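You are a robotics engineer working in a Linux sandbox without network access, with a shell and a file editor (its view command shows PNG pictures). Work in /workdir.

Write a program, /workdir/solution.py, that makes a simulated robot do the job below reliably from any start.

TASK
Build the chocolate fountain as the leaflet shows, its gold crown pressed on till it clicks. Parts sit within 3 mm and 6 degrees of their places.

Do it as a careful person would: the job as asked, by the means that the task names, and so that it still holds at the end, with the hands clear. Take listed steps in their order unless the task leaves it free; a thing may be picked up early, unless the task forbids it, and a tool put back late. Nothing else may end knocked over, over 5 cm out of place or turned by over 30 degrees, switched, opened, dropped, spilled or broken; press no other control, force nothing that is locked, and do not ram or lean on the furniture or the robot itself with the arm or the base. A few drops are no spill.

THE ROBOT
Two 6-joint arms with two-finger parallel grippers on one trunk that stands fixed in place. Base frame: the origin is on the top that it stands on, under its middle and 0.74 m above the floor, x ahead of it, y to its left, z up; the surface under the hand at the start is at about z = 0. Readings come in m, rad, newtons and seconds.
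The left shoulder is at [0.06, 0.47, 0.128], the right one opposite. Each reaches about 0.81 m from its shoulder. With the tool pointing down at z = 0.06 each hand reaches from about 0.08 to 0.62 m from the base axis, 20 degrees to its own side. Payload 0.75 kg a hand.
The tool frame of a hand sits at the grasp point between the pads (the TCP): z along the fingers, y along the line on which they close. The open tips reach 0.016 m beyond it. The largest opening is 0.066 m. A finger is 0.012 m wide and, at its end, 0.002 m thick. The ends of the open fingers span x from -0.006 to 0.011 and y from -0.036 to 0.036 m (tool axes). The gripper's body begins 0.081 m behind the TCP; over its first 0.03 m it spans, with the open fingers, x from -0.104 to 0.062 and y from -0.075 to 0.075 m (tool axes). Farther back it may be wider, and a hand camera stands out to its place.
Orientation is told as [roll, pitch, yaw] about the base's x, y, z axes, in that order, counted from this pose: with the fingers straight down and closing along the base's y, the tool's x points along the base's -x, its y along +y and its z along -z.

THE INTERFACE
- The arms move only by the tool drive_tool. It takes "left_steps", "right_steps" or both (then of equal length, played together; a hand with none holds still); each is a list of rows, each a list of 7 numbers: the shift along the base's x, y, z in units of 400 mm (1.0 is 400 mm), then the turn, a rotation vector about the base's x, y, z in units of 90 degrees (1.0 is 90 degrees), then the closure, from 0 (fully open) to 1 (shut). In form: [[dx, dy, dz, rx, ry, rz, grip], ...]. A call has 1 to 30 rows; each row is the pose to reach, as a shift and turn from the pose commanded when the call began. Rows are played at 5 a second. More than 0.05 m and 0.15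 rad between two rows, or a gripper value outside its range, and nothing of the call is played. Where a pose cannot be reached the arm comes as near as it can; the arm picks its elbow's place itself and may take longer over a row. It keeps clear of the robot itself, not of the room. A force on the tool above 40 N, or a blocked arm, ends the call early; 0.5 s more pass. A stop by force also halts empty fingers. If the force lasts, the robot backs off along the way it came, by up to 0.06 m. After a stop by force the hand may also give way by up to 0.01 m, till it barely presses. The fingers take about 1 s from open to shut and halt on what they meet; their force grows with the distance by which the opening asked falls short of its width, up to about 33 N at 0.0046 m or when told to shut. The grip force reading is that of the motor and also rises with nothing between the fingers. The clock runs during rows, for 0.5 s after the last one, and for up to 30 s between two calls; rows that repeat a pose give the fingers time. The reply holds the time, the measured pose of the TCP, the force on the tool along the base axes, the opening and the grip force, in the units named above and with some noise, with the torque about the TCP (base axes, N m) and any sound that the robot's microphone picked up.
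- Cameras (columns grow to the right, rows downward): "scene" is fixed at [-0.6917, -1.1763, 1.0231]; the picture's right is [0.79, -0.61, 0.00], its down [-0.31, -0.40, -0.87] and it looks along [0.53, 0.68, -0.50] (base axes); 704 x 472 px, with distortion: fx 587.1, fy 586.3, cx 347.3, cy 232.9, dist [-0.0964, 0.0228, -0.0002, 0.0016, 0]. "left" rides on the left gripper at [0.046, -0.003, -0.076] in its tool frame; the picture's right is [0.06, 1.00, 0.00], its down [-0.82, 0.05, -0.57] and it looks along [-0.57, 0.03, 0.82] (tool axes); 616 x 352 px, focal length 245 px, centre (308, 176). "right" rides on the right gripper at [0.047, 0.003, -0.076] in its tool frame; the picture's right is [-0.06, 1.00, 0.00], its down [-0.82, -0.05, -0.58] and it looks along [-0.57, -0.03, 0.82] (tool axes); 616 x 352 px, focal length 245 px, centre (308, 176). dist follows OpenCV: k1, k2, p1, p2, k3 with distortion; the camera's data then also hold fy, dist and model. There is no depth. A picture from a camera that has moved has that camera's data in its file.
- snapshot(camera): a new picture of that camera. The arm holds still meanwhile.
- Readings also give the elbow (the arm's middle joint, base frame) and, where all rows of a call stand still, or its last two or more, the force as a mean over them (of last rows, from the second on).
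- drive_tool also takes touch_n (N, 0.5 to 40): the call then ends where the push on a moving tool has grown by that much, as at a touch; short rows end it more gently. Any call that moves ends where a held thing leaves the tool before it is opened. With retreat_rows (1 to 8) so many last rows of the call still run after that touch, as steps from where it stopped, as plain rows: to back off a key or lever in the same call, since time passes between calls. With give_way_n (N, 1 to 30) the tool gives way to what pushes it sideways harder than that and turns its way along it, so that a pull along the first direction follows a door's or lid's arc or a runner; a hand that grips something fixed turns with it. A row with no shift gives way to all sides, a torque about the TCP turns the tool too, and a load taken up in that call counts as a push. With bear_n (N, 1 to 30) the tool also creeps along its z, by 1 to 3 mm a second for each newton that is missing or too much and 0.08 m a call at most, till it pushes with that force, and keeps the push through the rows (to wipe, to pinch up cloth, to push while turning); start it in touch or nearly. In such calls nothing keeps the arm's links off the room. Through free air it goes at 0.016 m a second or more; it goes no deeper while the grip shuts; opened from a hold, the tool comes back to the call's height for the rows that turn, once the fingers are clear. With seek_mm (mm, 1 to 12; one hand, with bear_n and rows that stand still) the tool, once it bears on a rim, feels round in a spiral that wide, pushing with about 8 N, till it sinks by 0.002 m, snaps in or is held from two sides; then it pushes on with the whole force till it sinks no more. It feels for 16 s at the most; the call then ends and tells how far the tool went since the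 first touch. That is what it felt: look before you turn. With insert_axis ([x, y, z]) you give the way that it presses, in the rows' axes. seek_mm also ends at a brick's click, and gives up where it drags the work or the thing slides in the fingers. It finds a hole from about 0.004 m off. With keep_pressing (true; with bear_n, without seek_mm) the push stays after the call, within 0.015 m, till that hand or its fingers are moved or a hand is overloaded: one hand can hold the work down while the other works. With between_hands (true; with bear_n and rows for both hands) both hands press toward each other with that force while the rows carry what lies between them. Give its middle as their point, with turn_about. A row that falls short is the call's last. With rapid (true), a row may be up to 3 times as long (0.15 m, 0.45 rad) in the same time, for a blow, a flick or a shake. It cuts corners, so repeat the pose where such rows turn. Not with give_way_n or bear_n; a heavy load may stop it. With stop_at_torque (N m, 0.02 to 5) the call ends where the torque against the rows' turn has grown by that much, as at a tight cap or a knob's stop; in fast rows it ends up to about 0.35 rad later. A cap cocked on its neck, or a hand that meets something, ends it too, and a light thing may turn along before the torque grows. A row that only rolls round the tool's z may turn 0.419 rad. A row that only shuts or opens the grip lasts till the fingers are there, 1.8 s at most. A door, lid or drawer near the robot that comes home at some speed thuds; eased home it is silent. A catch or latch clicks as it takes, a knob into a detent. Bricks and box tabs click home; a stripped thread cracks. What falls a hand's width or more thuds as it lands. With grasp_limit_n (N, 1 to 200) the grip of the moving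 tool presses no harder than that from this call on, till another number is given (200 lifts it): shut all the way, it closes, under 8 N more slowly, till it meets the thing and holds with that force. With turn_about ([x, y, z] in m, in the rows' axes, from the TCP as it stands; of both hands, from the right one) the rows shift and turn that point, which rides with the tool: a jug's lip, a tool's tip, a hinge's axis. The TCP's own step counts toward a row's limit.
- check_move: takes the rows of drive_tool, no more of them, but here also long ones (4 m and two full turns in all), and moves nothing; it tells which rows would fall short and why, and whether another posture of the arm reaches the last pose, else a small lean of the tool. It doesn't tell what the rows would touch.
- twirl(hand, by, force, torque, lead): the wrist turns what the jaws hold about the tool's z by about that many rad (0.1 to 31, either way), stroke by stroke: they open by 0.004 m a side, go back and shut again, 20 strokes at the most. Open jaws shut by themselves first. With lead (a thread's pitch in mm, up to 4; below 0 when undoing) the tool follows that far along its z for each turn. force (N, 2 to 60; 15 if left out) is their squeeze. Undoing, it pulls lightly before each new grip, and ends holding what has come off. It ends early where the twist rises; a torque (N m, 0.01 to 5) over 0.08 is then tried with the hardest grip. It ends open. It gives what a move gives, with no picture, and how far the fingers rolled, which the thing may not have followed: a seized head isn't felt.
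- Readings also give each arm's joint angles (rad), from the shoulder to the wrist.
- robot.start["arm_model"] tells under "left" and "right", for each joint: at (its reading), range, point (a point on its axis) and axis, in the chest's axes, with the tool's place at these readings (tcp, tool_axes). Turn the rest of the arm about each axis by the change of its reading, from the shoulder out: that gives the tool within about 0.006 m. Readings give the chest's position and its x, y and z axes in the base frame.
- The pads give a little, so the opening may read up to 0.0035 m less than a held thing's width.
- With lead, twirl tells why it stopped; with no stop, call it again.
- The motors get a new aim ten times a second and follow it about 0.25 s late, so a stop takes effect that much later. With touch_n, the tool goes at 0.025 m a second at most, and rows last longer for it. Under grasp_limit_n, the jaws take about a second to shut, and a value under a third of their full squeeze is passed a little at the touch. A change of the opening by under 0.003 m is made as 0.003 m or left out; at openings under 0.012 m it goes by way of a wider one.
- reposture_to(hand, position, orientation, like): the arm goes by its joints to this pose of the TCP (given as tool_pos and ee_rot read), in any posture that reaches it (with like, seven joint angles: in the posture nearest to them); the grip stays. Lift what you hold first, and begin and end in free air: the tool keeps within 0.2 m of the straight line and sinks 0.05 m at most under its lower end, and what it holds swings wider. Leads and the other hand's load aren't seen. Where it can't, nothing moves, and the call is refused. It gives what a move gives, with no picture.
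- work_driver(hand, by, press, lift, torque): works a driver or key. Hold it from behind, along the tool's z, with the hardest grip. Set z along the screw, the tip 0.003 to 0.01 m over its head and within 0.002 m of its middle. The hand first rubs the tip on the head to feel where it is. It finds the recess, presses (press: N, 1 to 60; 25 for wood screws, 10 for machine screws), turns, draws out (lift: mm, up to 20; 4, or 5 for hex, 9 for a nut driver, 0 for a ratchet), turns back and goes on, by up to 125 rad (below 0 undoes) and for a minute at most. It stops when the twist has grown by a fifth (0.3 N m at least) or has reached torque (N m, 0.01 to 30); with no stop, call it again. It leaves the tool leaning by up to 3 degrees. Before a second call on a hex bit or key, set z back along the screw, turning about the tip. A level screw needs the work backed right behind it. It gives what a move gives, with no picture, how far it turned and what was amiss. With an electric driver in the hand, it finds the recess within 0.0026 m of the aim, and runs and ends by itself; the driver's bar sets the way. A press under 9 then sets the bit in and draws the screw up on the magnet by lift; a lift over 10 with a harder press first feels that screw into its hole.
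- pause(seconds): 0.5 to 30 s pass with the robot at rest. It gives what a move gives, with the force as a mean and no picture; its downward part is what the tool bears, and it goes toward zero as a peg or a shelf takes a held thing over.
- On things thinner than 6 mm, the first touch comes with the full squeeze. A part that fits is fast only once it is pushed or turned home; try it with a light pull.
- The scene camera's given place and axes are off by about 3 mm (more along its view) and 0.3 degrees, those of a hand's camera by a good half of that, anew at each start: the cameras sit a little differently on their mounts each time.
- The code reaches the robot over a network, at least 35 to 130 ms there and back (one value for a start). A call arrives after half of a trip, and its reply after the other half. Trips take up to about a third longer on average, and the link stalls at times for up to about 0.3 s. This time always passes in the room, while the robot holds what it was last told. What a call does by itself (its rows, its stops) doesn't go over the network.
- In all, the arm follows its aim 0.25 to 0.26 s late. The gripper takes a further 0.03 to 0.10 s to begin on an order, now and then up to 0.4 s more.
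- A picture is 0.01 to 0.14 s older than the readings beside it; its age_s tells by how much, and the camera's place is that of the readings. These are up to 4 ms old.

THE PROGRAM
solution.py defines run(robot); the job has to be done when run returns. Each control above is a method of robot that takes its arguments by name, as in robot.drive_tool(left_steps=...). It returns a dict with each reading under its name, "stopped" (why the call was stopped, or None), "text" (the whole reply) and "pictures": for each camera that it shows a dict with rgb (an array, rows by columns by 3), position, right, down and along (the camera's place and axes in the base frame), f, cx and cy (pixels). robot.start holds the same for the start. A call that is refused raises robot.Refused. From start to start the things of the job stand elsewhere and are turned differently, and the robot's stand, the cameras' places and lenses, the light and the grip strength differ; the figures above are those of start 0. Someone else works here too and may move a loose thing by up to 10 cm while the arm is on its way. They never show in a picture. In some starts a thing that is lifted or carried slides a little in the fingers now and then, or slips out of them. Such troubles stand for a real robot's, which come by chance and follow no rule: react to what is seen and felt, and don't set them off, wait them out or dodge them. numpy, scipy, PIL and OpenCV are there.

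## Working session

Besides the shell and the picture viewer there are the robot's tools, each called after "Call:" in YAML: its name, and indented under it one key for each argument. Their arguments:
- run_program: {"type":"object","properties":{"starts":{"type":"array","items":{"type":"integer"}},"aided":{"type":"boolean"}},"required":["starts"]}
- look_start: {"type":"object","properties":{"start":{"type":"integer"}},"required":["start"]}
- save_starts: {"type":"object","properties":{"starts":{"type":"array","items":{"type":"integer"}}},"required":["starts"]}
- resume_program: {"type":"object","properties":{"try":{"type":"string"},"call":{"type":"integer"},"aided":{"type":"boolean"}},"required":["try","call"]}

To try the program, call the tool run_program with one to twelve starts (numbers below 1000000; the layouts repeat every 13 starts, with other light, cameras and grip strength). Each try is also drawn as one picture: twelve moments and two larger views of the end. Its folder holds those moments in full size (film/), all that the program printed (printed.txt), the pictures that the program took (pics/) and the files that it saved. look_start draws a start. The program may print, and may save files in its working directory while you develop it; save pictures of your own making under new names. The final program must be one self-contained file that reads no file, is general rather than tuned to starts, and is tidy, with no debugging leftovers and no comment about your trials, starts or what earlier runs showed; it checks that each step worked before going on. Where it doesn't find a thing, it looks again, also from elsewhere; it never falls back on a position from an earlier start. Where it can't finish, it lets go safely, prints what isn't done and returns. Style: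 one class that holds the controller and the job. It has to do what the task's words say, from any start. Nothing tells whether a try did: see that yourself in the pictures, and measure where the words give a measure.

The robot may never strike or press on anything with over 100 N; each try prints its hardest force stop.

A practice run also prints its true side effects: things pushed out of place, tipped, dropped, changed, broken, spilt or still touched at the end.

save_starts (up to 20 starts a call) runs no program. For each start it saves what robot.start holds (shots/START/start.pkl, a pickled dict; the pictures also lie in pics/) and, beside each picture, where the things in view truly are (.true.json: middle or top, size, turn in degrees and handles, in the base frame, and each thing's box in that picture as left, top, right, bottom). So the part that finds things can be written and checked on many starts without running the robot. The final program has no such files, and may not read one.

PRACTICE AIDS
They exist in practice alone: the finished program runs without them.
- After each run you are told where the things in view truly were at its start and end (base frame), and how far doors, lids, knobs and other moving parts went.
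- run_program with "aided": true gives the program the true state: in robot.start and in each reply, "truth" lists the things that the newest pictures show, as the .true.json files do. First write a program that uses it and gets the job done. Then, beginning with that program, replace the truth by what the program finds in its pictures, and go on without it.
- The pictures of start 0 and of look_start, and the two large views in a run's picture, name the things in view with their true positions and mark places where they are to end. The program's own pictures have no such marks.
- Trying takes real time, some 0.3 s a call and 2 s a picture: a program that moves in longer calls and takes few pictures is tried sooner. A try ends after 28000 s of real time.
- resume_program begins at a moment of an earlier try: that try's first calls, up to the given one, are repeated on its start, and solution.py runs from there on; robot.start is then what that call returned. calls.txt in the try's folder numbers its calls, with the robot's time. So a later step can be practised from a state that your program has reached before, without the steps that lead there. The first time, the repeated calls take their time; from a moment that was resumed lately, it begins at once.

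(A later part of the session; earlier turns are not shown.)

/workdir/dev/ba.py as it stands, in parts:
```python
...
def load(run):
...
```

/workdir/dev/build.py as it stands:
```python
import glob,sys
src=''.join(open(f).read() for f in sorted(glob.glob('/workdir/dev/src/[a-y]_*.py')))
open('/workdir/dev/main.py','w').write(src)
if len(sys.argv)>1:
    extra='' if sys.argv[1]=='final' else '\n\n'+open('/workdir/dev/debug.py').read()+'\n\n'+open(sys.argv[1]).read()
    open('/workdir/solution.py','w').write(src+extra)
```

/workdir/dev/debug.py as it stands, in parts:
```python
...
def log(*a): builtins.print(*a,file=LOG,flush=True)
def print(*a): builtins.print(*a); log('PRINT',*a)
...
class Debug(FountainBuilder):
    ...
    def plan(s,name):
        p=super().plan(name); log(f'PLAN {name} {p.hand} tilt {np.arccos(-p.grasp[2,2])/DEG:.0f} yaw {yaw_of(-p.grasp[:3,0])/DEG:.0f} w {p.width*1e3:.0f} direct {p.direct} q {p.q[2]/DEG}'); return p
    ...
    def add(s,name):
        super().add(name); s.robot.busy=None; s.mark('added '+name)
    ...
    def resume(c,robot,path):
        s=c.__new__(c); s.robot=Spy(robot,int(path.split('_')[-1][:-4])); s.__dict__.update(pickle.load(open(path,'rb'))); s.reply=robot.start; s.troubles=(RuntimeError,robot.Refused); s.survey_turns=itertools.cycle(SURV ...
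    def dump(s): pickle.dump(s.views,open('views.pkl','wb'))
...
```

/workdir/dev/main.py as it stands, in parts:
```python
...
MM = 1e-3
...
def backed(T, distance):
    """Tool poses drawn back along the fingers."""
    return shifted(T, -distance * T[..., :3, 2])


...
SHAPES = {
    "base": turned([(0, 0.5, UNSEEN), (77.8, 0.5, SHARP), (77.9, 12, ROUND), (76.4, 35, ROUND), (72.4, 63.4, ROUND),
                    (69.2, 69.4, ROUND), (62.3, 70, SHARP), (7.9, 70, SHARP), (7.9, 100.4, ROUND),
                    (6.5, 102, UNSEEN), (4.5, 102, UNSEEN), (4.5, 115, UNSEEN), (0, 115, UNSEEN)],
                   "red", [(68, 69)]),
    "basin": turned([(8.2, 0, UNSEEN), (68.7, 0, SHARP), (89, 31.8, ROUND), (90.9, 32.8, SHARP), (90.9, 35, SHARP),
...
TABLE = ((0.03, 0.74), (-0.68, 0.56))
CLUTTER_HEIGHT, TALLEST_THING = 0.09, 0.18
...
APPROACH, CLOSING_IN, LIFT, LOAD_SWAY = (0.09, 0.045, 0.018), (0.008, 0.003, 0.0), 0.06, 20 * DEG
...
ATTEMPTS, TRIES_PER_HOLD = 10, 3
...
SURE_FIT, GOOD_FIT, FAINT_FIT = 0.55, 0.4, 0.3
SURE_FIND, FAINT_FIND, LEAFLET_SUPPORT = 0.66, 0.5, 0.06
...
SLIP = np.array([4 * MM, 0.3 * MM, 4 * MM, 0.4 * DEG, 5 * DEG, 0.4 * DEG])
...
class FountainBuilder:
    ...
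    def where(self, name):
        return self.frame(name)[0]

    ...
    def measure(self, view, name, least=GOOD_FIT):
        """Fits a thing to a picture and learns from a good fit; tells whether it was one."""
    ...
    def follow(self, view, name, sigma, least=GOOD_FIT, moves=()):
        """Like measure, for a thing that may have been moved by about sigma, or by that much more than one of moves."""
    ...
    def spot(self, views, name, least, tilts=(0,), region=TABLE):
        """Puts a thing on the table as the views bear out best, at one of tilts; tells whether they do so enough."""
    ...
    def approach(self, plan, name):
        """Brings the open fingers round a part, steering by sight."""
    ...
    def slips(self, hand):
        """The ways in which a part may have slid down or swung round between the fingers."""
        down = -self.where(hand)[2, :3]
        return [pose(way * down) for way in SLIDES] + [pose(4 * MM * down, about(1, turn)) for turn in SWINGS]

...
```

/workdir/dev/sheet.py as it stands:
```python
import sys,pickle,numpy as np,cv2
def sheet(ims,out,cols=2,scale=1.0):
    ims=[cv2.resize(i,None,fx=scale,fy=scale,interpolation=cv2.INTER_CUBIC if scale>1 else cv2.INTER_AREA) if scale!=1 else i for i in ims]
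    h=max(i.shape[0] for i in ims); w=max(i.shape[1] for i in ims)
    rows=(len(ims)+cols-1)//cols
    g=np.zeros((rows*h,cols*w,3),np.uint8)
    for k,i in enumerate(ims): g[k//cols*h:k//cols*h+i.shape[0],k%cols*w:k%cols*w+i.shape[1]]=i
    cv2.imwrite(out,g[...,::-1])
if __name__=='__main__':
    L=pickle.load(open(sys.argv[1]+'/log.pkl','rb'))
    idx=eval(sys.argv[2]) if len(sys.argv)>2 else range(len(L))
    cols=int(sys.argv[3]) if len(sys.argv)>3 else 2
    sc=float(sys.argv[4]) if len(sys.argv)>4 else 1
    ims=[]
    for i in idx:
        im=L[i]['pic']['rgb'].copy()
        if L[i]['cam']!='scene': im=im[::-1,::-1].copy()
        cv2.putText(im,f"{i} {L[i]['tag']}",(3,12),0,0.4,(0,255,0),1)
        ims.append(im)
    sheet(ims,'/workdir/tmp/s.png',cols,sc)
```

View /workdir/tmp/s.png

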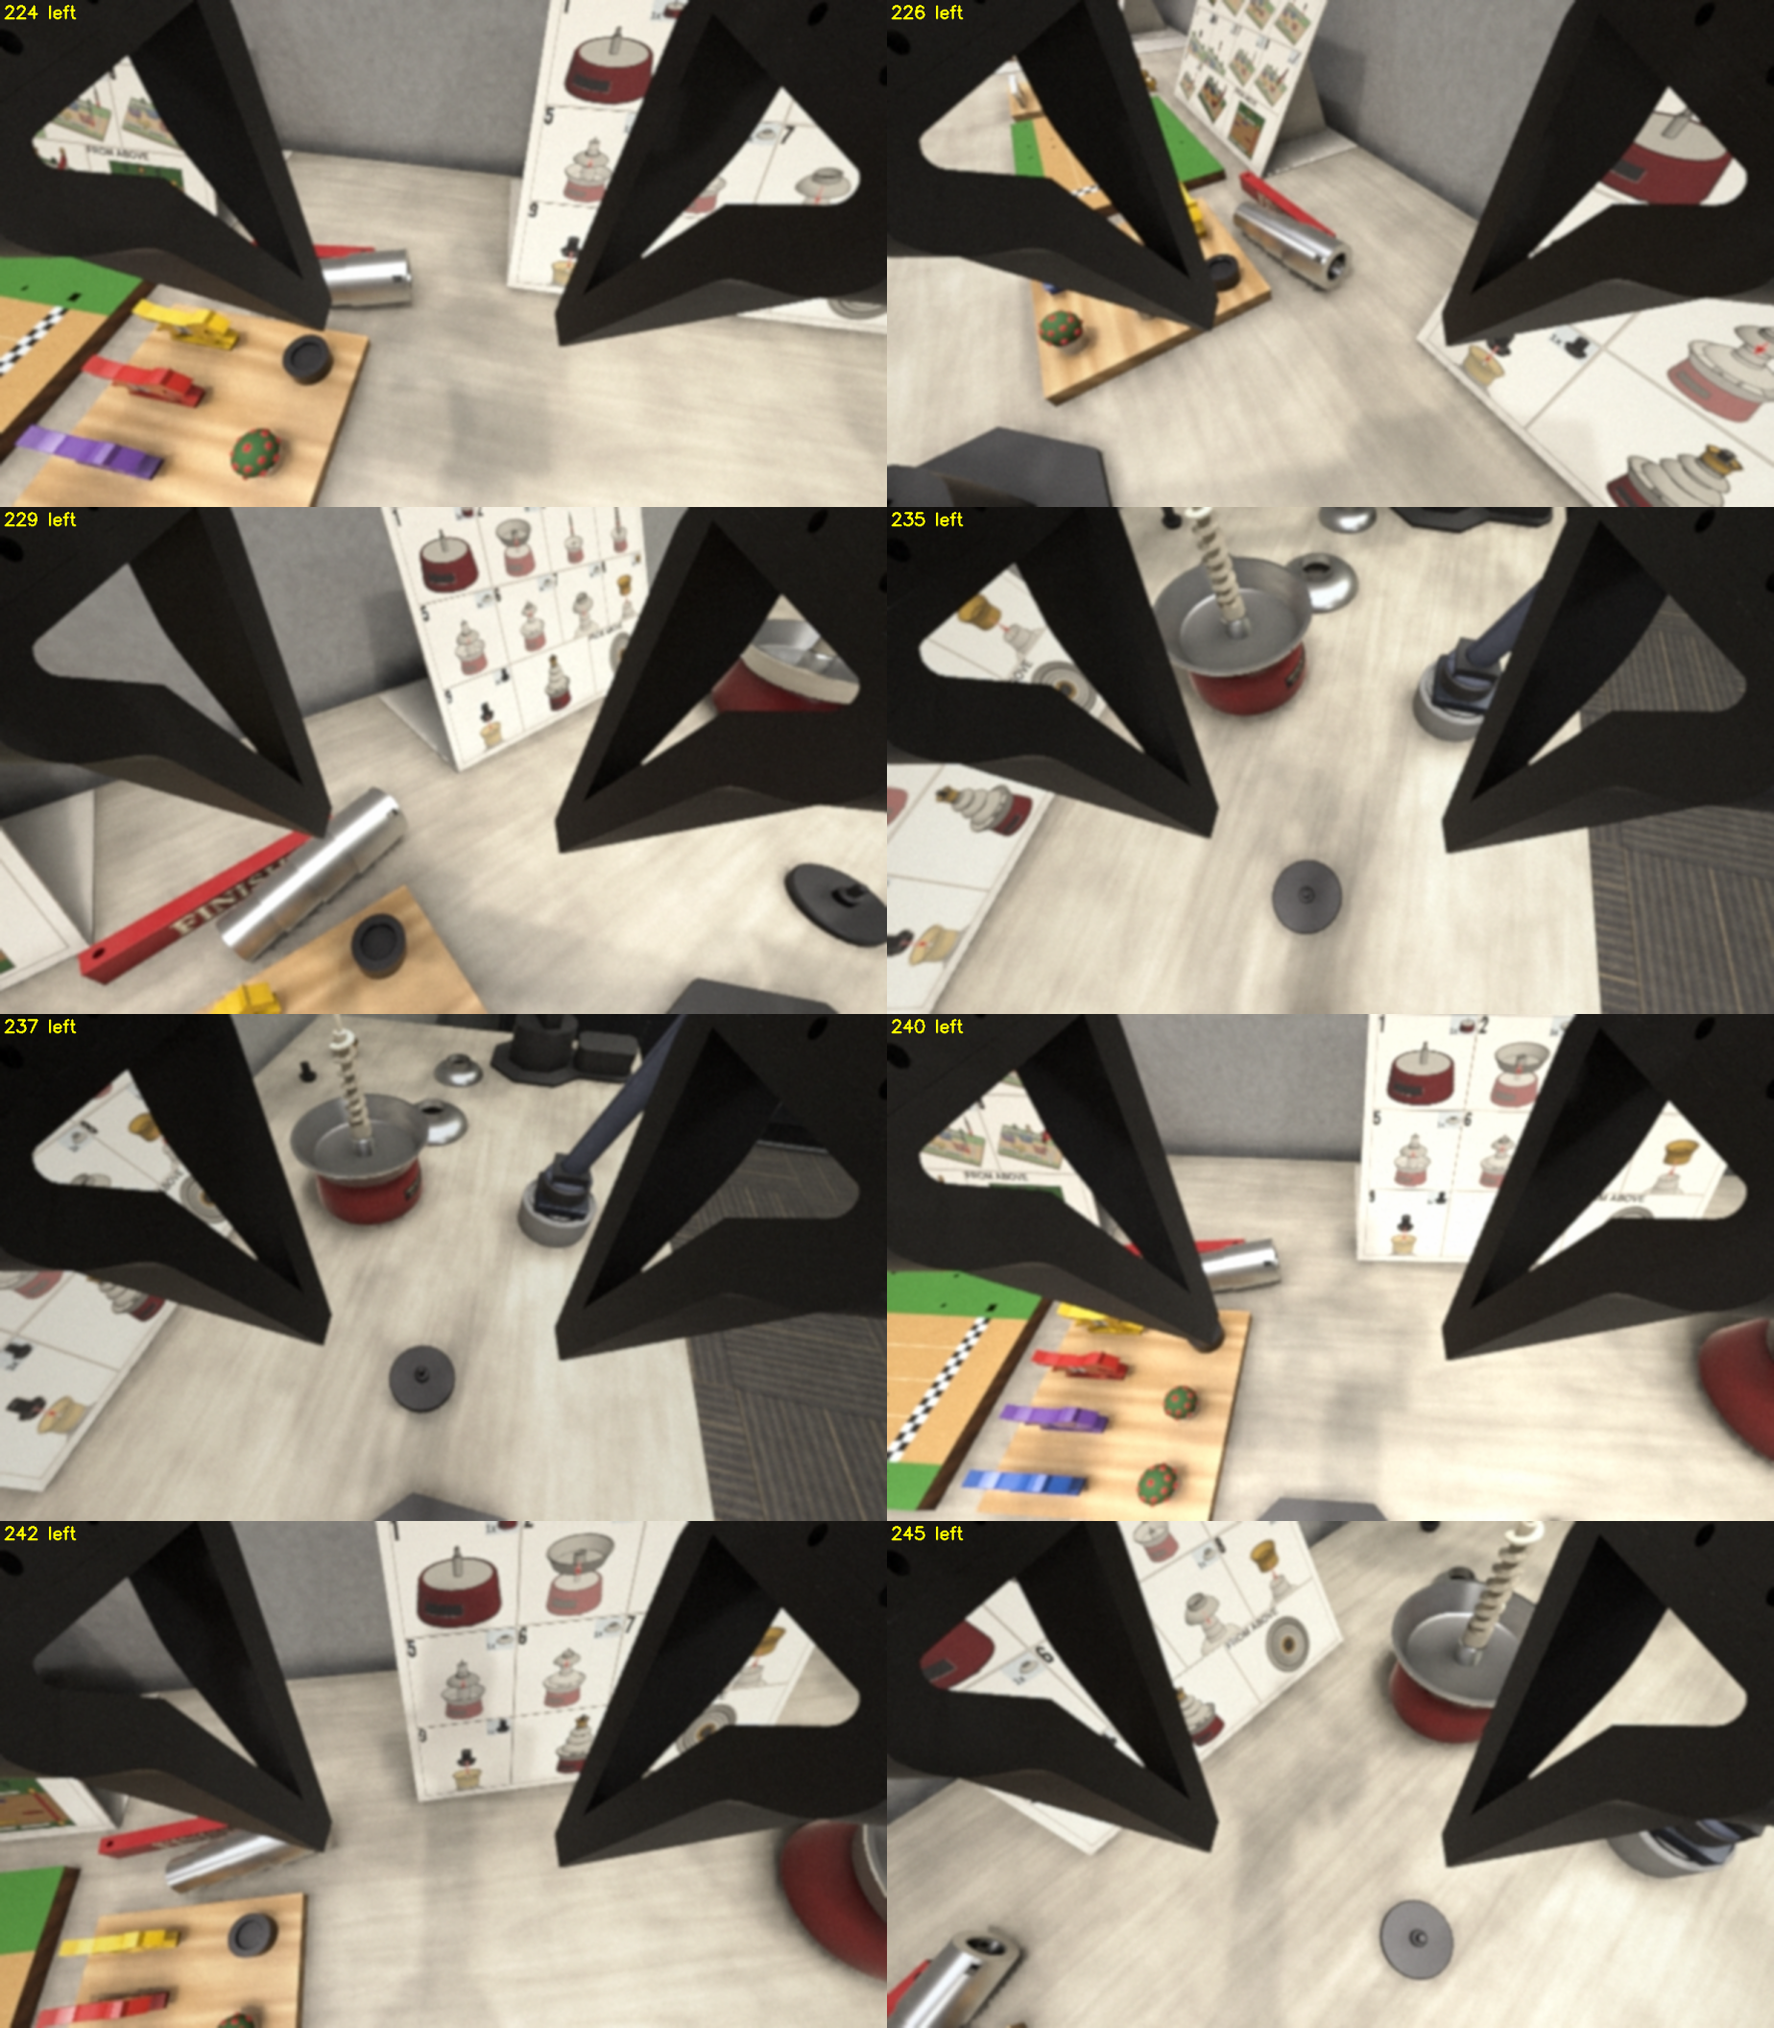

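```bash
cd /workdir; cat tmp/c5.py; cat dev/off.py | head -60
```

```text
import sys; sys.path.insert(0,'dev')
from off import *
run,name,a,z=sys.argv[1],sys.argv[2],int(sys.argv[3]),int(sys.argv[4])
V=loadsome(run,lambda i,n:a<=n<=z); print([v.n for v in V]); t=V[-1].truth[NAMES[name]]; print(t)
b=builder(V[-1].state); b.locate(V); c=np.array(t['centre']); ims=[]
for v in V:
    p=carry(inverse(v.camera),c[None])
    if in_picture(v,p)[0] and np.linalg.norm(p)<0.5:
        u=project(v,p)[0].astype(int); k=70
        im=cv2.copyMakeBorder(v.image.clip(0,255).astype(np.uint8),k,k,k,k,0)[u[1]:u[1]+2*k,u[0]:u[0]+2*k][::-1,::-1]
        im=cv2.resize(im,None,fx=2,fy=2,interpolation=cv2.INTER_CUBIC); cv2.putText(im,str(v.n),(5,20),0,0.6,(255,255,0),2); ims.append(im)
sheet(ims[:12],'tmp/s.png',4,1)
places=grid(*(c[:2,None]+[-.1,.1]),4*MM); places=places[b.vacant(places,name)]
for tilt in np.r_[0,FALLS[name]]*DEG:
    C=likely_poses(V,SHAPES[name],tilt,places); rows=[]
    for s,T in C:
        b.put(name,None,T,LYING if abs(T[2,2])<0.9 else ON_TABLE); sc=b.scores(V,name); rows.append((s/2+sum(sc)/(len(sc)+.5),s,T[:3,3]+T[:3,2]*SHAPES[name].height/2,yaw_of(T[:3,2])/DEG,np.array(sc)))
    for r in sorted(rows,key=lambda r:-r[0])[:3 if tilt else 1]: print('%.0f'%(tilt/DEG),'   m %.2f c %.2f'%r[:2],r[2]*1e3//1,'%.0f'%r[3],r[4],flush=True)
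import sys,pickle,time; sys.path.insert(0,'/workdir/dev')
from main import *
from sheet import sheet
np.set_printoptions(precision=2,suppress=True,linewidth=200)
NAMES={'base':'fountain base','basin':'fountain basin','auger':'auger','holder':'auger holder','column':'fountain column','large tier':'large fountain tier','medium tier':'medium fountain tier','small tier':'small fountain tier','crown':'fountain crown','guide':'auger guide','leaflet':'fountain leaflet'}
def overlay(b,view,names,sc=2,half=None):
    now=b.motors,b.gap; b.motors,b.gap=view.motors,view.gap
    P,_=b.edges_in_view(view,names); b.motors,b.gap=now
    im=cv2.resize(view.image.clip(0,255).astype(np.uint8),None,fx=sc,fy=sc,interpolation=cv2.INTER_CUBIC); U=(project(view,P)+0.5)*sc-0.5
    for a in U[::2]: cv2.circle(im,tuple(int(x) for x in np.round(a*8)),5,(0,255,0),-1,cv2.LINE_AA,3)
    if half and len(U):
        m=((U.min(0)+U.max(0))/2).astype(int); k=half*sc; im=cv2.copyMakeBorder(im,k,k,k,k,0)[m[1]:m[1]+2*k,m[0]:m[0]+2*k]
    return np.ascontiguousarray(im[::-1,::-1])
def oldlog(run):
    L=pickle.load(open(f'/workdir/runs/{run}/log.pkl','rb')); T={}
    for l in L[::-1]:
        for t in l.get('truth') or []: T[t['name']]=t
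    s=int(run.split('start')[1])%13; st=pickle.load(open(f'/workdir/shots/{s}/start.pkl','rb'))
    b=FountainBuilder(Record(start=st,Refused=ValueError))
    def view(l):
        b.take(l['last']); v=develop(l['pic']); v.hand,v.motors,v.gap=l['cam'],b.motors,b.gap; return v
    return L,T,b,view
import glob
def loadrun(run):
    d=glob.glob(f'/workdir/runs/{run}*')[0]; V=pickle.load(open(d+'/views.pkl','rb')); out=[]
    for r in V:
        v=develop({**r['pic'],'rgb':np.load(f"{d}/v/{r['n']}.npy")}); v.hand,v.motors,v.gap,v.n,v.state,v.truth=r['hand'],r['motors'],r['gap'],r['n'],r['state'],r['truth']; v.place=chain(v.hand,v.motors[v.hand])[0][:3,3]; out.append(v)
    return out
def builder(state):
    b=FountainBuilder.__new__(FountainBuilder); b.__dict__.update(pickle.loads(state)); return b
def loadsome(run,pick):
    d=glob.glob(f'/workdir/runs/{run}*')[0]; V=pickle.load(open(d+'/views.pkl','rb')); out=[]
    for i,r in enumerate(V):
        if pick(i,r['n']):
            v=develop({**r['pic'],'rgb':np.load(f"{d}/v/{r['n']}.npy")}); v.hand,v.motors,v.gap,v.n,v.state,v.truth=r['hand'],r['motors'],r['gap'],r['n'],r['state'],r['truth']; v.place=chain(v.hand,v.motors[v.hand])[0][:3,3]; out.append(v)
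    return out
def states(run):
    return sorted(glob.glob(glob.glob(f'/workdir/runs/{run}*')[0]+'/state_*.pkl'),key=lambda f:int(f.split('_')[-1][:-4]))
```

```bash
cd /workdir; python3 dev/build.py; python3 tmp/c5.py 045_start159 column 224 229; python3 tmp/c5.py 045_start159 column 224 273; awk 'NR>750 && NR<1100' runs/045_start159/log.txt | grep -v " fit " | cut -c1-150 | head; grep -n "fit 22[469] " runs/045_start159/log.txt | awk '$8>0.6' | head
```

```text
[224, 226, 229]
{'name': 'fountain column', 'centre': [0.389, 0.622, 0.025], 'size': [0.053, 0.053, 0.155], 'yaw': 18.0, 'tilt': 94, 'foot_top_z': [-0.018, 0.068]}
0    m 0.20 c 0.06 [293. 654.  77.] 0 [0.13 0.29 0.16]
94    m 0.63 c 0.21 [390. 623.  25.] 106 [0.63 0.64 0.57]
94    m 0.41 c 0.14 [373. 615.  25.] 118 [0.61 0.48 0.12]
94    m 0.37 c 0.14 [304. 714.  25.] 177 [0.14 0.59 0.31]
[224, 226, 229, 235, 237, 240, 242, 245, 247, 249, 251, 256, 258, 262, 264, 267, 269, 271, 273]
{'name': 'fountain column', 'centre': [0.389, 0.622, 0.025], 'size': [0.053, 0.053, 0.155], 'yaw': 18.0, 'tilt': 94, 'foot_top_z': [-0.018, 0.068]}
0    m 0.26 c 0.08 [405. 570.  77.] 0 [0.16 0.18 0.09 0.16 0.59]
94    m 0.59 c 0.22 [381. 616.  25.] 106 [0.61 0.52 0.55 0.62 0.12 0.68]
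94    m 0.47 c 0.16 [369. 613.  25.] 118 [0.6  0.49 0.09 0.62 0.23 0.52]
94    m 0.40 c 0.16 [408. 620.  25.] 83 [0.37 0.35 0.29 0.37 0.37 0.35]
RECOVER 216 column
  drive 218 left cmd [0. 0. 0.] [0. 0. 0.] got [ 0.  0. -0.] [0. 0. 0.] gap 65.5 F [-2.1  1.2  0.4]  
  drive 219 left cmd [ -8.3 -55.9  41.3] [0. 0. 0.] got [ -9.3 -55.3  36.2] [0.6 1.1 0.1] gap 65.5 F [-1.4  2.6 -6.4]  
  drive 220 right cmd [0. 0. 0.] [0. 0. 0.] got [-0.  0.  0.] [0. 0. 0.] gap 66.0 F [-0.2  1.1 -0.8]  
779:    fit 224 left column+0 n0 sc 0.62 sur 3.7 [3.8 7.4 4.2] [-0.  -0.2  2.2]
780:    fit 226 left column+0 n0 sc 0.63 sur 3.1 [-5.1  7.5  5. ] [-0.  -2.1  1.7]
893:    fit 224 left column+0 n0 sc 0.62 sur 3.7 [3.8 7.4 4.2] [-0.  -0.2  2.2]
894:    fit 226 left column+0 n0 sc 0.63 sur 3.1 [-5.1  7.5  5. ] [-0.  -2.1  1.7]
970:    fit 224 left column+0 n0 sc 0.61 sur 11.7 [ 0.9  5.5 21.1] [ 1.5 -9.  -2.7]
```

```bash
cd /workdir; cat > tmp/e21.py <<'E'
import sys; sys.path.insert(0,'dev'); from ed import sub
sub('i_','''        """Looks with both cameras at the tower and the part that is being put on."""''','''        """Looks with both cameras at the tower and the part that is being put on.

        A tall part looks much alike along its length, so a slide may show only from the side.
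        """''')
sub('i_','''        if not self.measure(view, name):
            self.follow(view, name, SLIP, SURE_FIT, self.slips(hand))''','''        if not self.measure(view, name) and SHAPES[name].height > TALLEST_THING / 2:
            self.follow(view, name, SLIP, SURE_FIT, self.slips(hand))''')
sub('g_','''        for least in (SURE_FIND, FAINT_FIND * SHAPES[name].clarity):
            place = self.where(name)[:3, 3] * [1, 1, 0]
''','''        last = self.where(name)[1, 3]
        everywhere = TABLE[0], (TABLE[1][0], max(TABLE[1][1], last + ROLLING_WAY))
        for least in (SURE_FIND, FAINT_FIND * SHAPES[name].clarity):
            place = self.where(name)[:3, 3] * [1, 1, 0]
''')
sub('g_','''            if self.spot(views, name, least, tilts):
                return views
        raise''','''            if self.spot(views, name, least, tilts, everywhere):
                return views
        raise''')
sub('d_','CLUTTER_HEIGHT, TALLEST_THING = 0.09, 0.18','CLUTTER_HEIGHT, TALLEST_THING, ROLLING_WAY = 0.08, 0.18, 0.25')
sub('f_','''        x, y, z, radius = np.moveaxis(whole, -1, 0)
        low = back if near else both
''','''        x, y, z, radius = np.moveaxis(back if near and not load else whole, -1, 0)
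        low = back if near else both
''')
sub('f_','''self.floor, TABLE[0][1] - x - radius,''','''self.floor, TABLE[0][1] - x - radius,''')
sub('f_','''LEAFLET_HULL[:, 3]).max(-1) - radius - 0.01)''','''LEAFLET_HULL[:, 3]).max(-1) - whole[..., 3] - 0.01)''')
sub('h_','''                merit += hold.ease + 2 * np.minimum(space, 12 * MM)
''','''                merit += hold.ease + 2 * np.minimum(space, 12 * MM)
                for place in self.failed_approaches:
                    merit -= 0.02 * (np.linalg.norm(way[:, 1, :3, 3] - place, axis=1) < 0.025)
''')
sub('h_','''        self.approach(plan, name)
        hand, T''','''        self.failed_approaches.append(backed(plan.grasp, APPROACH[1])[:3, 3])
        self.approach(plan, name)
        hand, T''')
sub('h_','''        self.tries_left = TRIES_PER_HOLD
''','''        self.tries_left, self.failed_approaches = TRIES_PER_HOLD, []
''')
sub('e_','self.tries_left, self.origin = 0, np.eye(4)','self.tries_left, self.origin, self.failed_approaches = 0, np.eye(4), []')
E
python3 tmp/e21.py; sed -i 's/tries_left=3,width=0.05/tries_left=3,failed_approaches=[]/' dev/debug.py; sed -i 's/b.__dict__.update(pickle.loads(state)); return b/b.failed_approaches=[]; b.__dict__.update(pickle.loads(state)); return b/' dev/off.py; python3 dev/build.py; python3 dev/lint.py; ls runs/045_start159/state*; grep -n "MARK" runs/045_start159/log.txt
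cat > tmp/rr.py <<'E'
def run(robot):
    s=Debug.resume(robot,'/workdir/runs/045_start159/state_196.pkl')
    try: s.add('column')
    except Exception: log(traceback.format_exc()[-300:])
    s.dump()
E
```

```text
undefined set()
unused top {'run'}
unknown attr set() unused {'__init__', 'build'}
long [] lines 1781
runs/045_start159/state_130.pkl
runs/045_start159/state_155.pkl
runs/045_start159/state_192.pkl
runs/045_start159/state_66.pkl
runs/045_start159/state_86.pkl
521:MARK explored call 66 t=64.0
547:MARK picked basin call 86 t=115.2
633:MARK added basin call 130 t=162.4
666:MARK picked auger call 155 t=196.6
724:MARK added auger call 192 t=229.9
```

```bash
cd /workdir; sed -i 's/state_196/state_192/' tmp/rr.py; python3 dev/build.py tmp/rr.py
```

```text
(no output)
```

Call:
resume_program:
  try: "045_start159"
  call: 192
  aided: true

```text
start 159: the program ran to its end; ended at 803 s after 371 calls; force stops 1, the hardest at 47 N; side effects: rt banner was pushed out of place; picture: runs/046_start159/film.png
truly, at the start (base frame, m): fountain basin middle [0.292, 0.222, 0.018], turned 93.0 degrees; auger middle [0.123, 0.263, 0.093], turned -81.0 degrees; fountain column middle [0.375, 0.506, 0.078], turned -112.0 degrees; large fountain tier middle [0.229, -0.192, 0.017], turned -88.0 degrees; medium fountain tier middle [0.221, -0.379, 0.016], turned 48.0 degrees; small fountain tier middle [0.387, -0.177, 0.014], turned 56.0 degrees; auger guide middle [0.518, -0.28, 0.017], turned -113.0 degrees; fountain crown middle [0.482, -0.403, 0.013], turned 120.0 degrees; fountain base middle [0.275, 0.0, 0.058], turned -90.0 degrees; fountain leaflet middle [0.533, 0.239, 0.133], turned -88.0 degrees; auger holder middle [0.123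, 0.263, 0.017], turned -81.0 degrees
truly, at the end (base frame, m): fountain basin middle [0.276, 0.0, 0.088], turned 115.0 degrees; auger middle [0.275, 0.0, 0.175], turned -90.0 degrees; fountain column middle [0.276, -0.001, 0.152], turned -91.0 degrees; large fountain tier middle [0.229, -0.192, 0.017], turned -88.0 degrees; medium fountain tier middle [0.221, -0.379, 0.016], turned 48.0 degrees; small fountain tier middle [0.387, -0.177, 0.014], turned 56.0 degrees; auger guide middle [0.518, -0.28, 0.017], turned -113.0 degrees; fountain crown middle [0.482, -0.403, 0.013], turned 120.0 degrees; fountain base middle [0.275, 0.0, 0.058], turned -90.0 degrees; auger holder middle [0.122, 0.265, 0.017], turned -81.0 degrees; fountain leaflet middle [0.533, 0.239, 0.133], turned -88.0 degrees
Trouble with the column: the column has slipped
Trouble with the column: the column is not where it was
Trouble with the column: stopped in row 2 (left hand): the force on the tool passed its limit at 47 N (the readings are from after the stop); the commanded pose is now the measured one
```

```bash
cd /workdir; grep -vE " fit |stops so far" runs/046_start159/log.txt | awk '/has slipped/{p=1} p' | cut -c1-165 | head -90
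```

```text
PRINT Trouble with the column: the column has slipped
RECOVER 216 column
  drive 218 left cmd [0. 0. 0.] [0. 0. 0.] got [ 0.1  0.  -0. ] [-0. -0.  0.] gap 66.0 F [-0.9  0.8  0.6]  
  drive 219 left cmd [ -7.6 -56.8  40.2] [0. 0. 0.] got [ -8.5 -56.1  35.7] [0.5 0.9 0. ] gap 66.0 F [-1.4  3.3 -5.3]  
  drive 220 right cmd [0. 0. 0.] [0. 0. 0.] got [0. 0. 0.] [0. 0. 0.] gap 66.0 F [-1.4 -0.1 -1.4]  
   ! 282 check_move None ['every row is in reach']
PLAN column left tilt 43 yaw -87 w 53 direct False q [  7.1  12.9 127.2 -49.9  61.1 -46. ]
  drive 283 left cmd [0. 0. 0.] [0. 0. 0.] got [-1.1 -0.4 -0.4] [-0.  -0.   0.1] gap 66.0 F [3.  2.2 0.1]  
PRINT Trouble with the column: the column is not where it was
RECOVER 290 column
  drive 292 left cmd [0. 0. 0.] [0. 0. 0.] got [-0.1 -0.  -0.2] [0. 0. 0.] gap 66.0 F [ 0.7 -0.8  5.2]  
  drive 293 right cmd [0. 0. 0.] [0. 0. 0.] got [ 0. -0. -0.] [0. 0. 0.] gap 66.0 F [2.4 0.4 1.3]  
   ! 354 check_move None ['every row is in reach']
PLAN column left tilt 13 yaw 93 w 53 direct False q [-11.    4.8 125.1 -16.4  49.5  93. ]
  drive 355 left cmd [0. 0. 0.] [0. 0. 0.] got [-1.4 -0.8 -0.9] [-0.1 -0.1  0.1] gap 66.0 F [2.  2.  0.5]  
  drive 362 left cmd [ 1.4  3.1 -5.9] [-0.  0. -0.] got [-0.7  3.9 -5.7] [ 0.1 -0.2  0.1] gap 66.0 F [ 2.3 -1.   6. ]  
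  drive 364 left cmd [  1.1   8.5 -44.5] [-1.1  0.7 -1.2] got [  2.1  11.  -45.4] [-0.9  0.6 -1.5] gap 66.0 F [ 2.4 -2.7  4.6]  
  drive 366 left cmd [ -1.5   3.  -25.8] [-0.  0.  0.] got [ -0.2   1.2 -26. ] [-0.1 -0.  -0.3] gap 66.0 F [ 1.9 -1.2  5.4]  
  drive 368 left cmd [-1.4  3.8 -9.5] [-0.  0.  0.] got [ -1.3   3.4 -10.5] [0.  0.  0.1] gap 66.0 F [ 2.2 -0.1  4.7]  
  drive 369 left cmd [-0.2  1.3 -4. ] [-0.  0.  0.] got [-0.4  0.9 -2. ] [0. 0. 0.] gap 66.0 F [ 2.5 -1.1 10.7]  
  drive 370 left cmd [ 0.2  1.  -4.9] [-0.  0.  0.] got [-0.   0.1 -0.3] [ 0.1 -0.2  0. ] gap 66.0 F [ 0.1 -6.2 27.4]  
  drive 371 left cmd [ 0.2  0.9 -4.6] [-0.  0.  0.] got [0.4 0.2 0.5] [-0.  -0.2  0. ] gap 66.0 F [1.6 0.3 6.4]  
PRINT Trouble with the column: stopped in row 2 (left hand): the force on the tool passed its limit at 47 N (the readings are from after the stop); the commanded pos
RECOVER 371 column
  drive 373 left cmd [0. 0. 0.] [0. 0. 0.] got [-0.  0. -0.] [ 0.1 -0.   0. ] gap 66.0 F [4.  0.7 4. ]  
  drive 374 left cmd [  0.  -14.3  68.5] [0. 0. 0.] got [ -2.2 -14.6  61.5] [-0.3  1.1  0.3] gap 66.0 F [-1.7  0.7 -7.7]  
  drive 375 right cmd [0. 0. 0.] [0. 0. 0.] got [-0.  -0.   0.1] [ 0.  0. -0.] gap 66.0 F [-1.2  1.3 -1.8]  
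   ! 434 check_move None ['every row is in reach']
PLAN column left tilt 43 yaw -86 w 53 direct False q [  7.1  12.9 127.1 -50.   61.6 -45.6]
  drive 435 left cmd [0. 0. 0.] [0. 0. 0.] got [-1.1 -0.9 -0.8] [-0.1 -0.   0.1] gap 66.0 F [3.5 3.  0.6]  
  drive 443 left cmd [ 0.1  1.  -5.1] [-1.1  0.5 -1.5] got [-0.3 -0.6 -7.2] [-0.9  0.7 -2.1] gap 66.0 F [ 0.6 -1.5  1.7]  
  drive 445 left cmd [ -1.2  31.8 -31. ] [-0. -0.  0.] got [ -1.8  29.8 -30.3] [-0.1 -0.2 -0. ] gap 66.0 F [ 2.8 -2.2  5.4]  
  drive 447 left cmd [ -0.5  20.  -20.9] [-0. -0.  0.] got [ -0.5  23.  -20.1] [0.1 0.  0.1] gap 66.0 F [ 2.8 -2.4  4.5]  
  drive 449 left cmd [-0.1  3.7 -8.6] [-0. -0.  0.] got [ 0.3  3.4 -8.9] [-0.1 -0.1 -0.1] gap 66.0 F [ 2.  -1.   4.6]  
  drive 450 left cmd [-0.5  3.6 -3.4] [-0.  0.  0.] got [ 0.2  1.6 -1.2] [ 0.2 -0.  -0.3] gap 66.0 F [-0.2 -6.7 13.1]  
  drive 451 left cmd [-0.8  3.9 -4.4] [-0.  0.  0.] got [ 1.5  4.5 -3.1] [ 0.1 -0.1 -0.1] gap 66.0 F [ 2.5 -6.8 13.4]  
  drive 452 left cmd [-2.4 -0.5 -1.3] [-0.  0.  0.] got [-0.1 -0.3 -0.2] [ 0.4  0.1 -0.6] gap 65.8 F [ 8.9 -8.6 15.7]  
  drive 453 left cmd [-2.3 -0.3 -1.1] [-1.4  0.1  1.2] got [-1.1 -2.1 -1.9] [-1.1 -0.1  0.5] gap 65.5 F [  7.3 -10.6  14. ]  
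  drive 454 left cmd [0. 0. 0.] [0. 0. 0.] got [-2.6  1.9 -2.2] [-0.4 -0.2  1.2] gap 51.6 F [ 4.2 -4.2 10.3]  
  drive 456 left cmd [-0. -0. 59.] [0. 0. 0.] got [-7.3  1.5 44.8] [-0.7  2.3  0.5] gap 51.4 F [-0.8 -0.5 -8.7]  
  drive 457 left cmd [ 7.3 -1.5 14.3] [ 0.7 -2.3 -0.5] got [ 7.2 -0.9 13.9] [ 0.5 -2.2 -0.3] gap 51.4 F [-0.1  2.  -8.5]  
MARK picked column call 458 t=687.5
MARK held out column call 465 t=698.4
   ! 466 check_move None ['right hand would fall short: row 1 (row 1: joint 4 at its end (1 is at the shoulder); short by 0.087 m and 0.663 rad; another posture of t
PLAN column right tilt 97 yaw 62 w 48 direct True q [  88.4    8.5  125.2 -129.2   65.1  -32.2]
  drive 467 right cmd [0. 0. 0.] [0. 0. 0.] got [0. 0. 0.] [0. 0. 0.] gap 66.0 F [0.6 1.1 0.6]  
  drive 473 right cmd [-2.8  1.8 -4.8] [-0. -0.  0.] got [-3.6  1.4 -7.2] [-0.4 -0.3  0.1] gap 66.0 F [ 2.1 -2.7  3.3]  
  drive 475 right cmd [33.2 31.1  7.5] [-0. -0.  0.] got [32.9 27.2  6.1] [-0.1 -0.2 -0.2] gap 66.0 F [-1.4 -9.9  1.9]  
  drive 477 right cmd [19.4 22.2  4.9] [-0. -0.  0.] got [19.4 22.6  4.4] [0.2 0.2 0. ] gap 66.0 F [ -1.  -10.2   2.3]  
  drive 479 right cmd [7.  6.5 2. ] [-0. -0.  0.] got [7.2 6.8 2.6] [-0.1  0.1  0.1] gap 66.0 F [-1.6 -9.   1.7]  
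  drive 480 right cmd [3.4 3.1 0. ] [-0. -0.  0.] got [4.3 2.8 0.2] [-0.1 -0.2 -0. ] gap 66.0 F [ -1.5 -10.5   0.4]  
  drive 481 right cmd [1.3 2.3 0.2] [-0. -0.  0.] got [0.7 2.4 0.2] [0.1 0.1 0. ] gap 66.0 F [ -1.9 -10.2   1.7]  
  drive 482 right cmd [0. 0. 0.] [0. 0. 0.] got [-0.   1.2 -0.3] [ 0.1 -0.1  0.3] gap 45.4 F [ 0.2 -6.6  0.7]  
  drive 484 left cmd [0. 0. 0.] [0. 0. 0.] got [-0.2  0.5  0.7] [ 0.1 -0.   0.1] gap 66.0 F [-0.9  1.7 -7.2]  
  drive 485 left cmd [-13.   44.6  52.4] [0. 0. 0.] got [-14.9  40.7  50.3] [ 0.1  0.2 -0.3] gap 66.0 F [ 0.3 -1.5 -6.3]  
MARK picked column call 488 t=725.6
  OBS 497 | h 193.7 aside -1.00 -0.74 turn [ 1.9 -0.9]
  drive 498 right cmd [ -2.2  -3.3 -14.1] [ 1.9 -0.9  0. ] got [ -1.6  -2.9 -13.8] [ 1.9 -0.8 -0.1] gap 45.4 F [ 8.7 13.4  5.5]  | h 179.7 aside -0.54 -0.56 turn [ 0
  drive 499 right cmd [ -0.5  -0.5 -10.1] [ 0. -0.  0.] got [ -1.   -1.3 -10. ] [ 0.   0.  -0.1] gap 45.4 F [ 9.6 13.6  4.3]  | h 169.7 aside 0.48 0.72 turn [-0.  -0
  OBS 501 | h 169.7 aside 0.36 0.86 turn [ 0.  -0.1]
  drive 502 right cmd [ 0.3  0.8 -7.1] [ 0. -0.  0.] got [ 0.1  0.2 -6.6] [ 0.1 -0.2  0.1] gap 45.4 F [ 9.4 12.9  5.2]  | h 163.1 aside -0.04 0.52 turn [-0.1  0. ]
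  drive 503 right cmd [-0.   0.5 -5.1] [-0.  0.  0.] got [ 0.1  0.1 -2.9] [ 0.1 -0.1 -0. ] gap 45.4 F [ 8.8 11.   4.4]  | h 160.2 aside -0.20 0.21 turn [-0.2  0.1]
  OBS 505 | h 160.1 aside -0.06 0.07 turn [-0.3  0.1]
  drive 506 right cmd [-0.1  0.1 -4.2] [-0.  0.  0.] got [-0.3  0.1 -3.9] [ 0.1 -0.   0.1] gap 45.4 F [ 7.4 11.2  3.5]  | h 156.2 aside 0.22 -0.16 turn [-0.4  0.1]
  drive 507 right cmd [ 0.2 -0.1 -3.1] [-0.  0.  0.] got [-0.1 -0.4 -3.9] [ 0.   0.  -0.1] gap 45.4 F [ 8.8 10.7  3.4]  | h 152.3 aside 0.40 0.19 turn [-0.4  0.1]
  OBS 509 | h 152.3 aside 0.62 0.08 turn [-0.5  0. ]
  drive 510 right cmd [ 0.4  0.1 -1.9] [-0.  0.  0.] got [-0.  -0.2 -2.1] [0. 0. 0.] gap 45.4 F [ 8.6 10.8  3.4]  | h 150.2 aside 0.63 0.26 turn [-0.5  0. ]
  drive 511 right cmd [ 0.4  0.2 -1.3] [-0.  0.  0.] got [-0.5 -0.2 -1.7] [-0.1 -0.1  0.1] gap 45.4 F [ 6.9 11.2  3.7]  | h 148.5 aside 1.04 0.52 turn [-0.4  0.1]
  OBS 513 | h 148.5 aside 1.14 0.33 turn [-0.4  0. ]
  drive 514 right cmd [ 0.7  0.2 -1. ] [-0.  0.  0.] got [ 0.2 -0.1  0.4] [ 0.2 -0.   0.1] gap 45.4 F [6.1 9.8 2.9]  | h 148.9 aside 0.89 0.19 turn [-0.6  0.1]
  drive 515 right cmd [ 0.5  0.1 -1. ] [-0.  0.  0.] got [ 0.1 -0.2 -0.1] [-0. -0.  0.] gap 45.4 F [5.  8.9 2.5]  | h 148.8 aside 0.79 0.39 turn [-0.6  0.1]
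  drive 516 right cmd [ 0.5  0.2 -1. ] [-0.  0.  0.] got [ 0.2 -0.1  0.3] [-0.  -0.1 -0.1] gap 45.4 F [3.5 6.2 0.7]  | h 149.1 aside 0.50 0.49 turn [-0.6  0.1]
  drive 517 right cmd [ 0.3  0.3 -1. ] [-0.  0.  0.] got [0.7 0.6 0.6] [ 0.3 -0.2 -0.1] gap 45.4 F [6.  7.8 3.8]  | h 149.7 aside -0.43 -0.61 turn [-1.   0.3]
  drive 518 right cmd [-0.3 -0.4 -1.1] [-0.  0.  0.] got [-0.1 -0.3 -1.6] [-0.   0.1  0. ] gap 45.4 F [6.3 7.7 4. ]  | h 148.1 aside -0.22 -0.33 turn [-1.   0.2]
  drive 519 right cmd [-0.1 -0.2 -1. ] [-0.  0.  0.] got [-0.2 -0.3 -1.8] [0.  0.  0.1] gap 45.4 F [6.  8.7 4. ]  | h 146.3 aside 0.03 -0.05 turn [-1.   0.2]
  OBS 521 | h 146.1 aside 0.02 -0.06 turn [-1.   0.2]
  drive 522 right cmd [ 0. -0. -6.] [0. 0. 0.] got [ 0.5 -0.3 -4.8] [ 0.  -0.1 -0.2] gap 45.4 F [6.5 8.  3.2]  | h 141.3 aside -0.58 0.28 turn [-1.   0.3]
  OBS 524 | h 141.2 aside -0.53 0.21 turn [-1.   0.3]
  OBS 527 | h 141.0 aside -0.20 0.32 turn [-1.   0.3]
  drive 528 right cmd [  0.3   1.7 -25.1] [-1.   0.3  0. ] got [  0.   -0.8 -15.7] [ 0.1 -0.4  0. ] gap 45.4 F [3.8 3.1 3.1]  | h 125.3 aside -0.73 1.04 turn [-1.   
  drive 529 right cmd [  0.3   2.4 -25. ] [-1.   0.7  0. ] got [ -0.7   2.  -21.2] [-0.5  0.6  0.1] gap 45.4 F [1.7 0.5 4.3]  | h 104.1 aside 0.81 -0.25 turn [-0.5  
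  drive 530 right cmd [  0.7  -0.2 -23.4] [-0.  0.  0.] got [ -1.2   0.4 -22.3] [0.  0.1 0.3] gap 45.4 F [1.2 1.3 4. ]  | h 81.8 aside 2.15 -0.64 turn [-0.6  0. ]
  OBS 532 | h 81.2 aside 2.08 -0.79 turn [-0.6  0. ]
  drive 533 right cmd [  1.9  -0.7 -16.6] [-0.  0.  0.] got [  1.4  -0.4 -18.1] [0.1 0.  0. ] gap 45.4 F [0.6 0.8 4. ]  | h 63.1 aside 0.72 -0.59 turn [-0.7  0. ]
  drive 534 right cmd [  0.7   0.5 -11.2] [-0.7  0.   0. ] got [  2.2  -0.5 -10.9] [-0.9  0.  -0.4] gap 45.4 F [ 0.4 -2.2  1.8]  | h 52.3 aside -1.37 1.22 turn [ 0.2
  OBS 536 | h 52.5 aside -1.32 0.73 turn [ 0.1 -0. ]
  drive 537 right cmd [-1.2  0.7 -8. ] [ 0. -0.  0.] got [-1.2  0.5 -7.2] [-0.1  0.  -0. ] gap 45.4 F [1.  0.5 3.9]  | h 45.4 aside -0.02 0.40 turn [ 0.2 -0.1]
  drive 538 right cmd [-0.   0.4 -5.8] [ 0. -0.  0.] got [-0.3 -0.  -6. ] [ 0.1  0.  -0. ] gap 45.4 F [1.3 0.2 3.3]  | h 39.4 aside 0.34 0.24 turn [ 0.1 -0.1]
  OBS 540 | h 38.9 aside 0.51 0.15 turn [ 0.1 -0.2]
  drive 541 right cmd [ 0.5  0.1 -3.9] [ 0. -0.  0.] got [ 0.3  0.5 -3.1] [ 0.  -0.1  0. ] gap 45.4 F [1.3 0.5 3.2]  | h 35.8 aside 0.14 -0.39 turn [ 0.1 -0.1]
```

```bash
cd /workdir; cat > tmp/f1.py <<'E'
import re,glob,numpy as np
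out={}
for f in sorted(glob.glob('runs/03[078]*/log.txt')+glob.glob('runs/04[0456]*/log.txt')):
    L=open(f).read().split('\n'); i=0
    for i,l in enumerate(L):
        if l.startswith('PLAN'):
            F=[]
            for m in L[i+1:]:
                if m.startswith(('PLAN','MARK','PRINT','RECOVER')): break
                g=re.match(r'\s+drive (\d+) \w+ cmd \[(.*?)\].*F \[(.*?)\]',m)
                if g:
                    c=np.array(g[2].split(),float)
                    if not c.any() and F: break
                    if c.any(): F.append(np.array(g[3].split(),float))
            if len(F)>3:
                d=[np.linalg.norm(x-F[2]) for x in F[3:]]
                out.setdefault(('direct' if 'True' in l else 'other'),[]).append((max(d),f[5:18],l[5:40],np.round(d).tolist()))
for k,v in out.items():
    v.sort(reverse=True); print(k,len(v),np.percentile([x[0] for x in v],[50,90,99]).round(1))
    for x in v[:16]: print('   %.1f'%x[0],*x[1:])
E
python3 tmp/f1.py
```

```text
other 81 [ 1.9  8.2 23.2]
   25.7 040_start108/ auger left tilt 36 yaw -145 w 26 di [2.0, 5.0, 17.0, 21.0, 26.0]
   22.6 046_start159/ column left tilt 13 yaw 93 w 53 dir [1.0, 5.0, 23.0, 2.0]
   19.2 030_start111/ guide right tilt 50 yaw 82 space 36 [1.0, 1.0, 12.0, 19.0]
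   14.2 046_start159/ column left tilt 43 yaw -86 w 53 di [2.0, 10.0, 10.0, 14.0, 13.0]
   12.5 040_start108/ medium tier right tilt 29 yaw 53 w  [3.0, 8.0, 13.0]
   10.1 030_start114/ basin left tilt 30 yaw 0 space 58 q [9.0, 10.0, 10.0]
   9.5 030_start113/ basin left tilt 30 yaw 285 space 57 [4.0, 9.0, 9.0]
   9.2 030_start115/ basin left tilt 30 yaw 0 space 58 q [5.0, 9.0, 9.0]
   8.2 030_start115/ auger left tilt 42 yaw 255 space 36 [3.0, 7.0, 8.0]
   7.9 030_start116/ small tier right tilt 50 yaw 120 sp [2.0, 0.0, 8.0]
   7.3 030_start115/ small tier right tilt 50 yaw 338 sp [1.0, 2.0, 7.0]
   7.2 030_start112/ guide right tilt 50 yaw 135 space 3 [1.0, 2.0, 7.0]
   5.9 044_start151/ medium tier right tilt 29 yaw 105 w [1.0, 4.0, 6.0]
   5.8 030_start111/ basin left tilt 35 yaw 352 space 50 [6.0, 6.0, 3.0]
   4.1 030_start116/ medium tier right tilt 46 yaw 292 s [4.0, 3.0, 1.0]
   4.1 040_start112/ small tier right tilt 24 yaw 60 w 2 [2.0, 1.0, 4.0]
direct 239 [ 1.9  5.4 19.1]
   21.6 044_start154/ auger right tilt 69 yaw 34 w 26 dir [14.0, 21.0, 22.0]
   20.1 040_start108/ auger right tilt 67 yaw 28 w 26 dir [14.0, 20.0, 20.0]
   19.2 037_start207/ medium tier right tilt 46 yaw 292 d [8.0, 17.0, 19.0]
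   18.9 040_start108/ medium tier left tilt 50 yaw 44 w 5 [1.0, 6.0, 18.0, 19.0]
   14.9 044_start151/ crown right tilt 50 yaw 90 w 58 dir [4.0, 9.0, 15.0]
   13.6 044_start150/ auger right tilt 73 yaw 36 w 26 dir [1.0, 5.0, 14.0]
   13.3 037_start207/ small tier right tilt 50 yaw 120 di [1.0, 7.0, 13.0]
   11.1 038_start143/ large tier right tilt 33 yaw 90 w 2 [2.0, 4.0, 10.0, 11.0]
   10.3 045_start140/ basin left tilt 30 yaw -83 w 31 dir [7.0, 10.0, 10.0]
   9.6 045_start159/ basin left tilt 30 yaw -90 w 31 dir [4.0, 9.0, 10.0]
   9.4 037_start143/ basin left tilt 30 yaw 0 direct Tru [6.0, 9.0, 8.0]
   9.3 045_start156/ basin left tilt 30 yaw -0 w 31 dire [1.0, 6.0, 9.0]
   9.1 045_start160/ large tier right tilt 54 yaw 142 w  [0.0, 5.0, 9.0]
   9.0 037_start141/ auger left tilt 42 yaw 52 direct Tr [4.0, 7.0, 9.0]
   8.2 044_start152/ basin left tilt 30 yaw 8 w 31 direc [3.0, 5.0, 8.0]
   7.6 045_start163/ basin left tilt 35 yaw -0 w 31 dire [4.0, 7.0, 8.0]
```

```bash
cd /workdir; python3 - <<'E'
import pickle
v=pickle.load(open('runs/046_start159/views.pkl','rb')); last=None
for w in v:
    t=w['truth'].get('finish banner'); c=w['truth'].get('fountain column')
    k=t and (t['centre'],t['yaw'],t['tilt'],c['centre'],c['yaw'])
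    if k!=last and w['n']<470: print(w['n'],k)
    last=k
E
```

```text
201 ([0.41, 0.67, 0.013], -90.0, 0, [0.375, 0.506, 0.078], -112.0)
226 ([0.446, 0.71, 0.013], -75.0, 0, [0.365, 0.622, 0.025], -178.0)
455 ([0.446, 0.71, 0.013], -75.0, 0, [0.365, 0.624, 0.025], 179.0)
458 ([0.446, 0.71, 0.013], -75.0, 0, [0.364, 0.624, 0.079], 179.0)
465 ([0.446, 0.71, 0.013], -75.0, 0, [0.211, -0.016, 0.236], -133.0)
```

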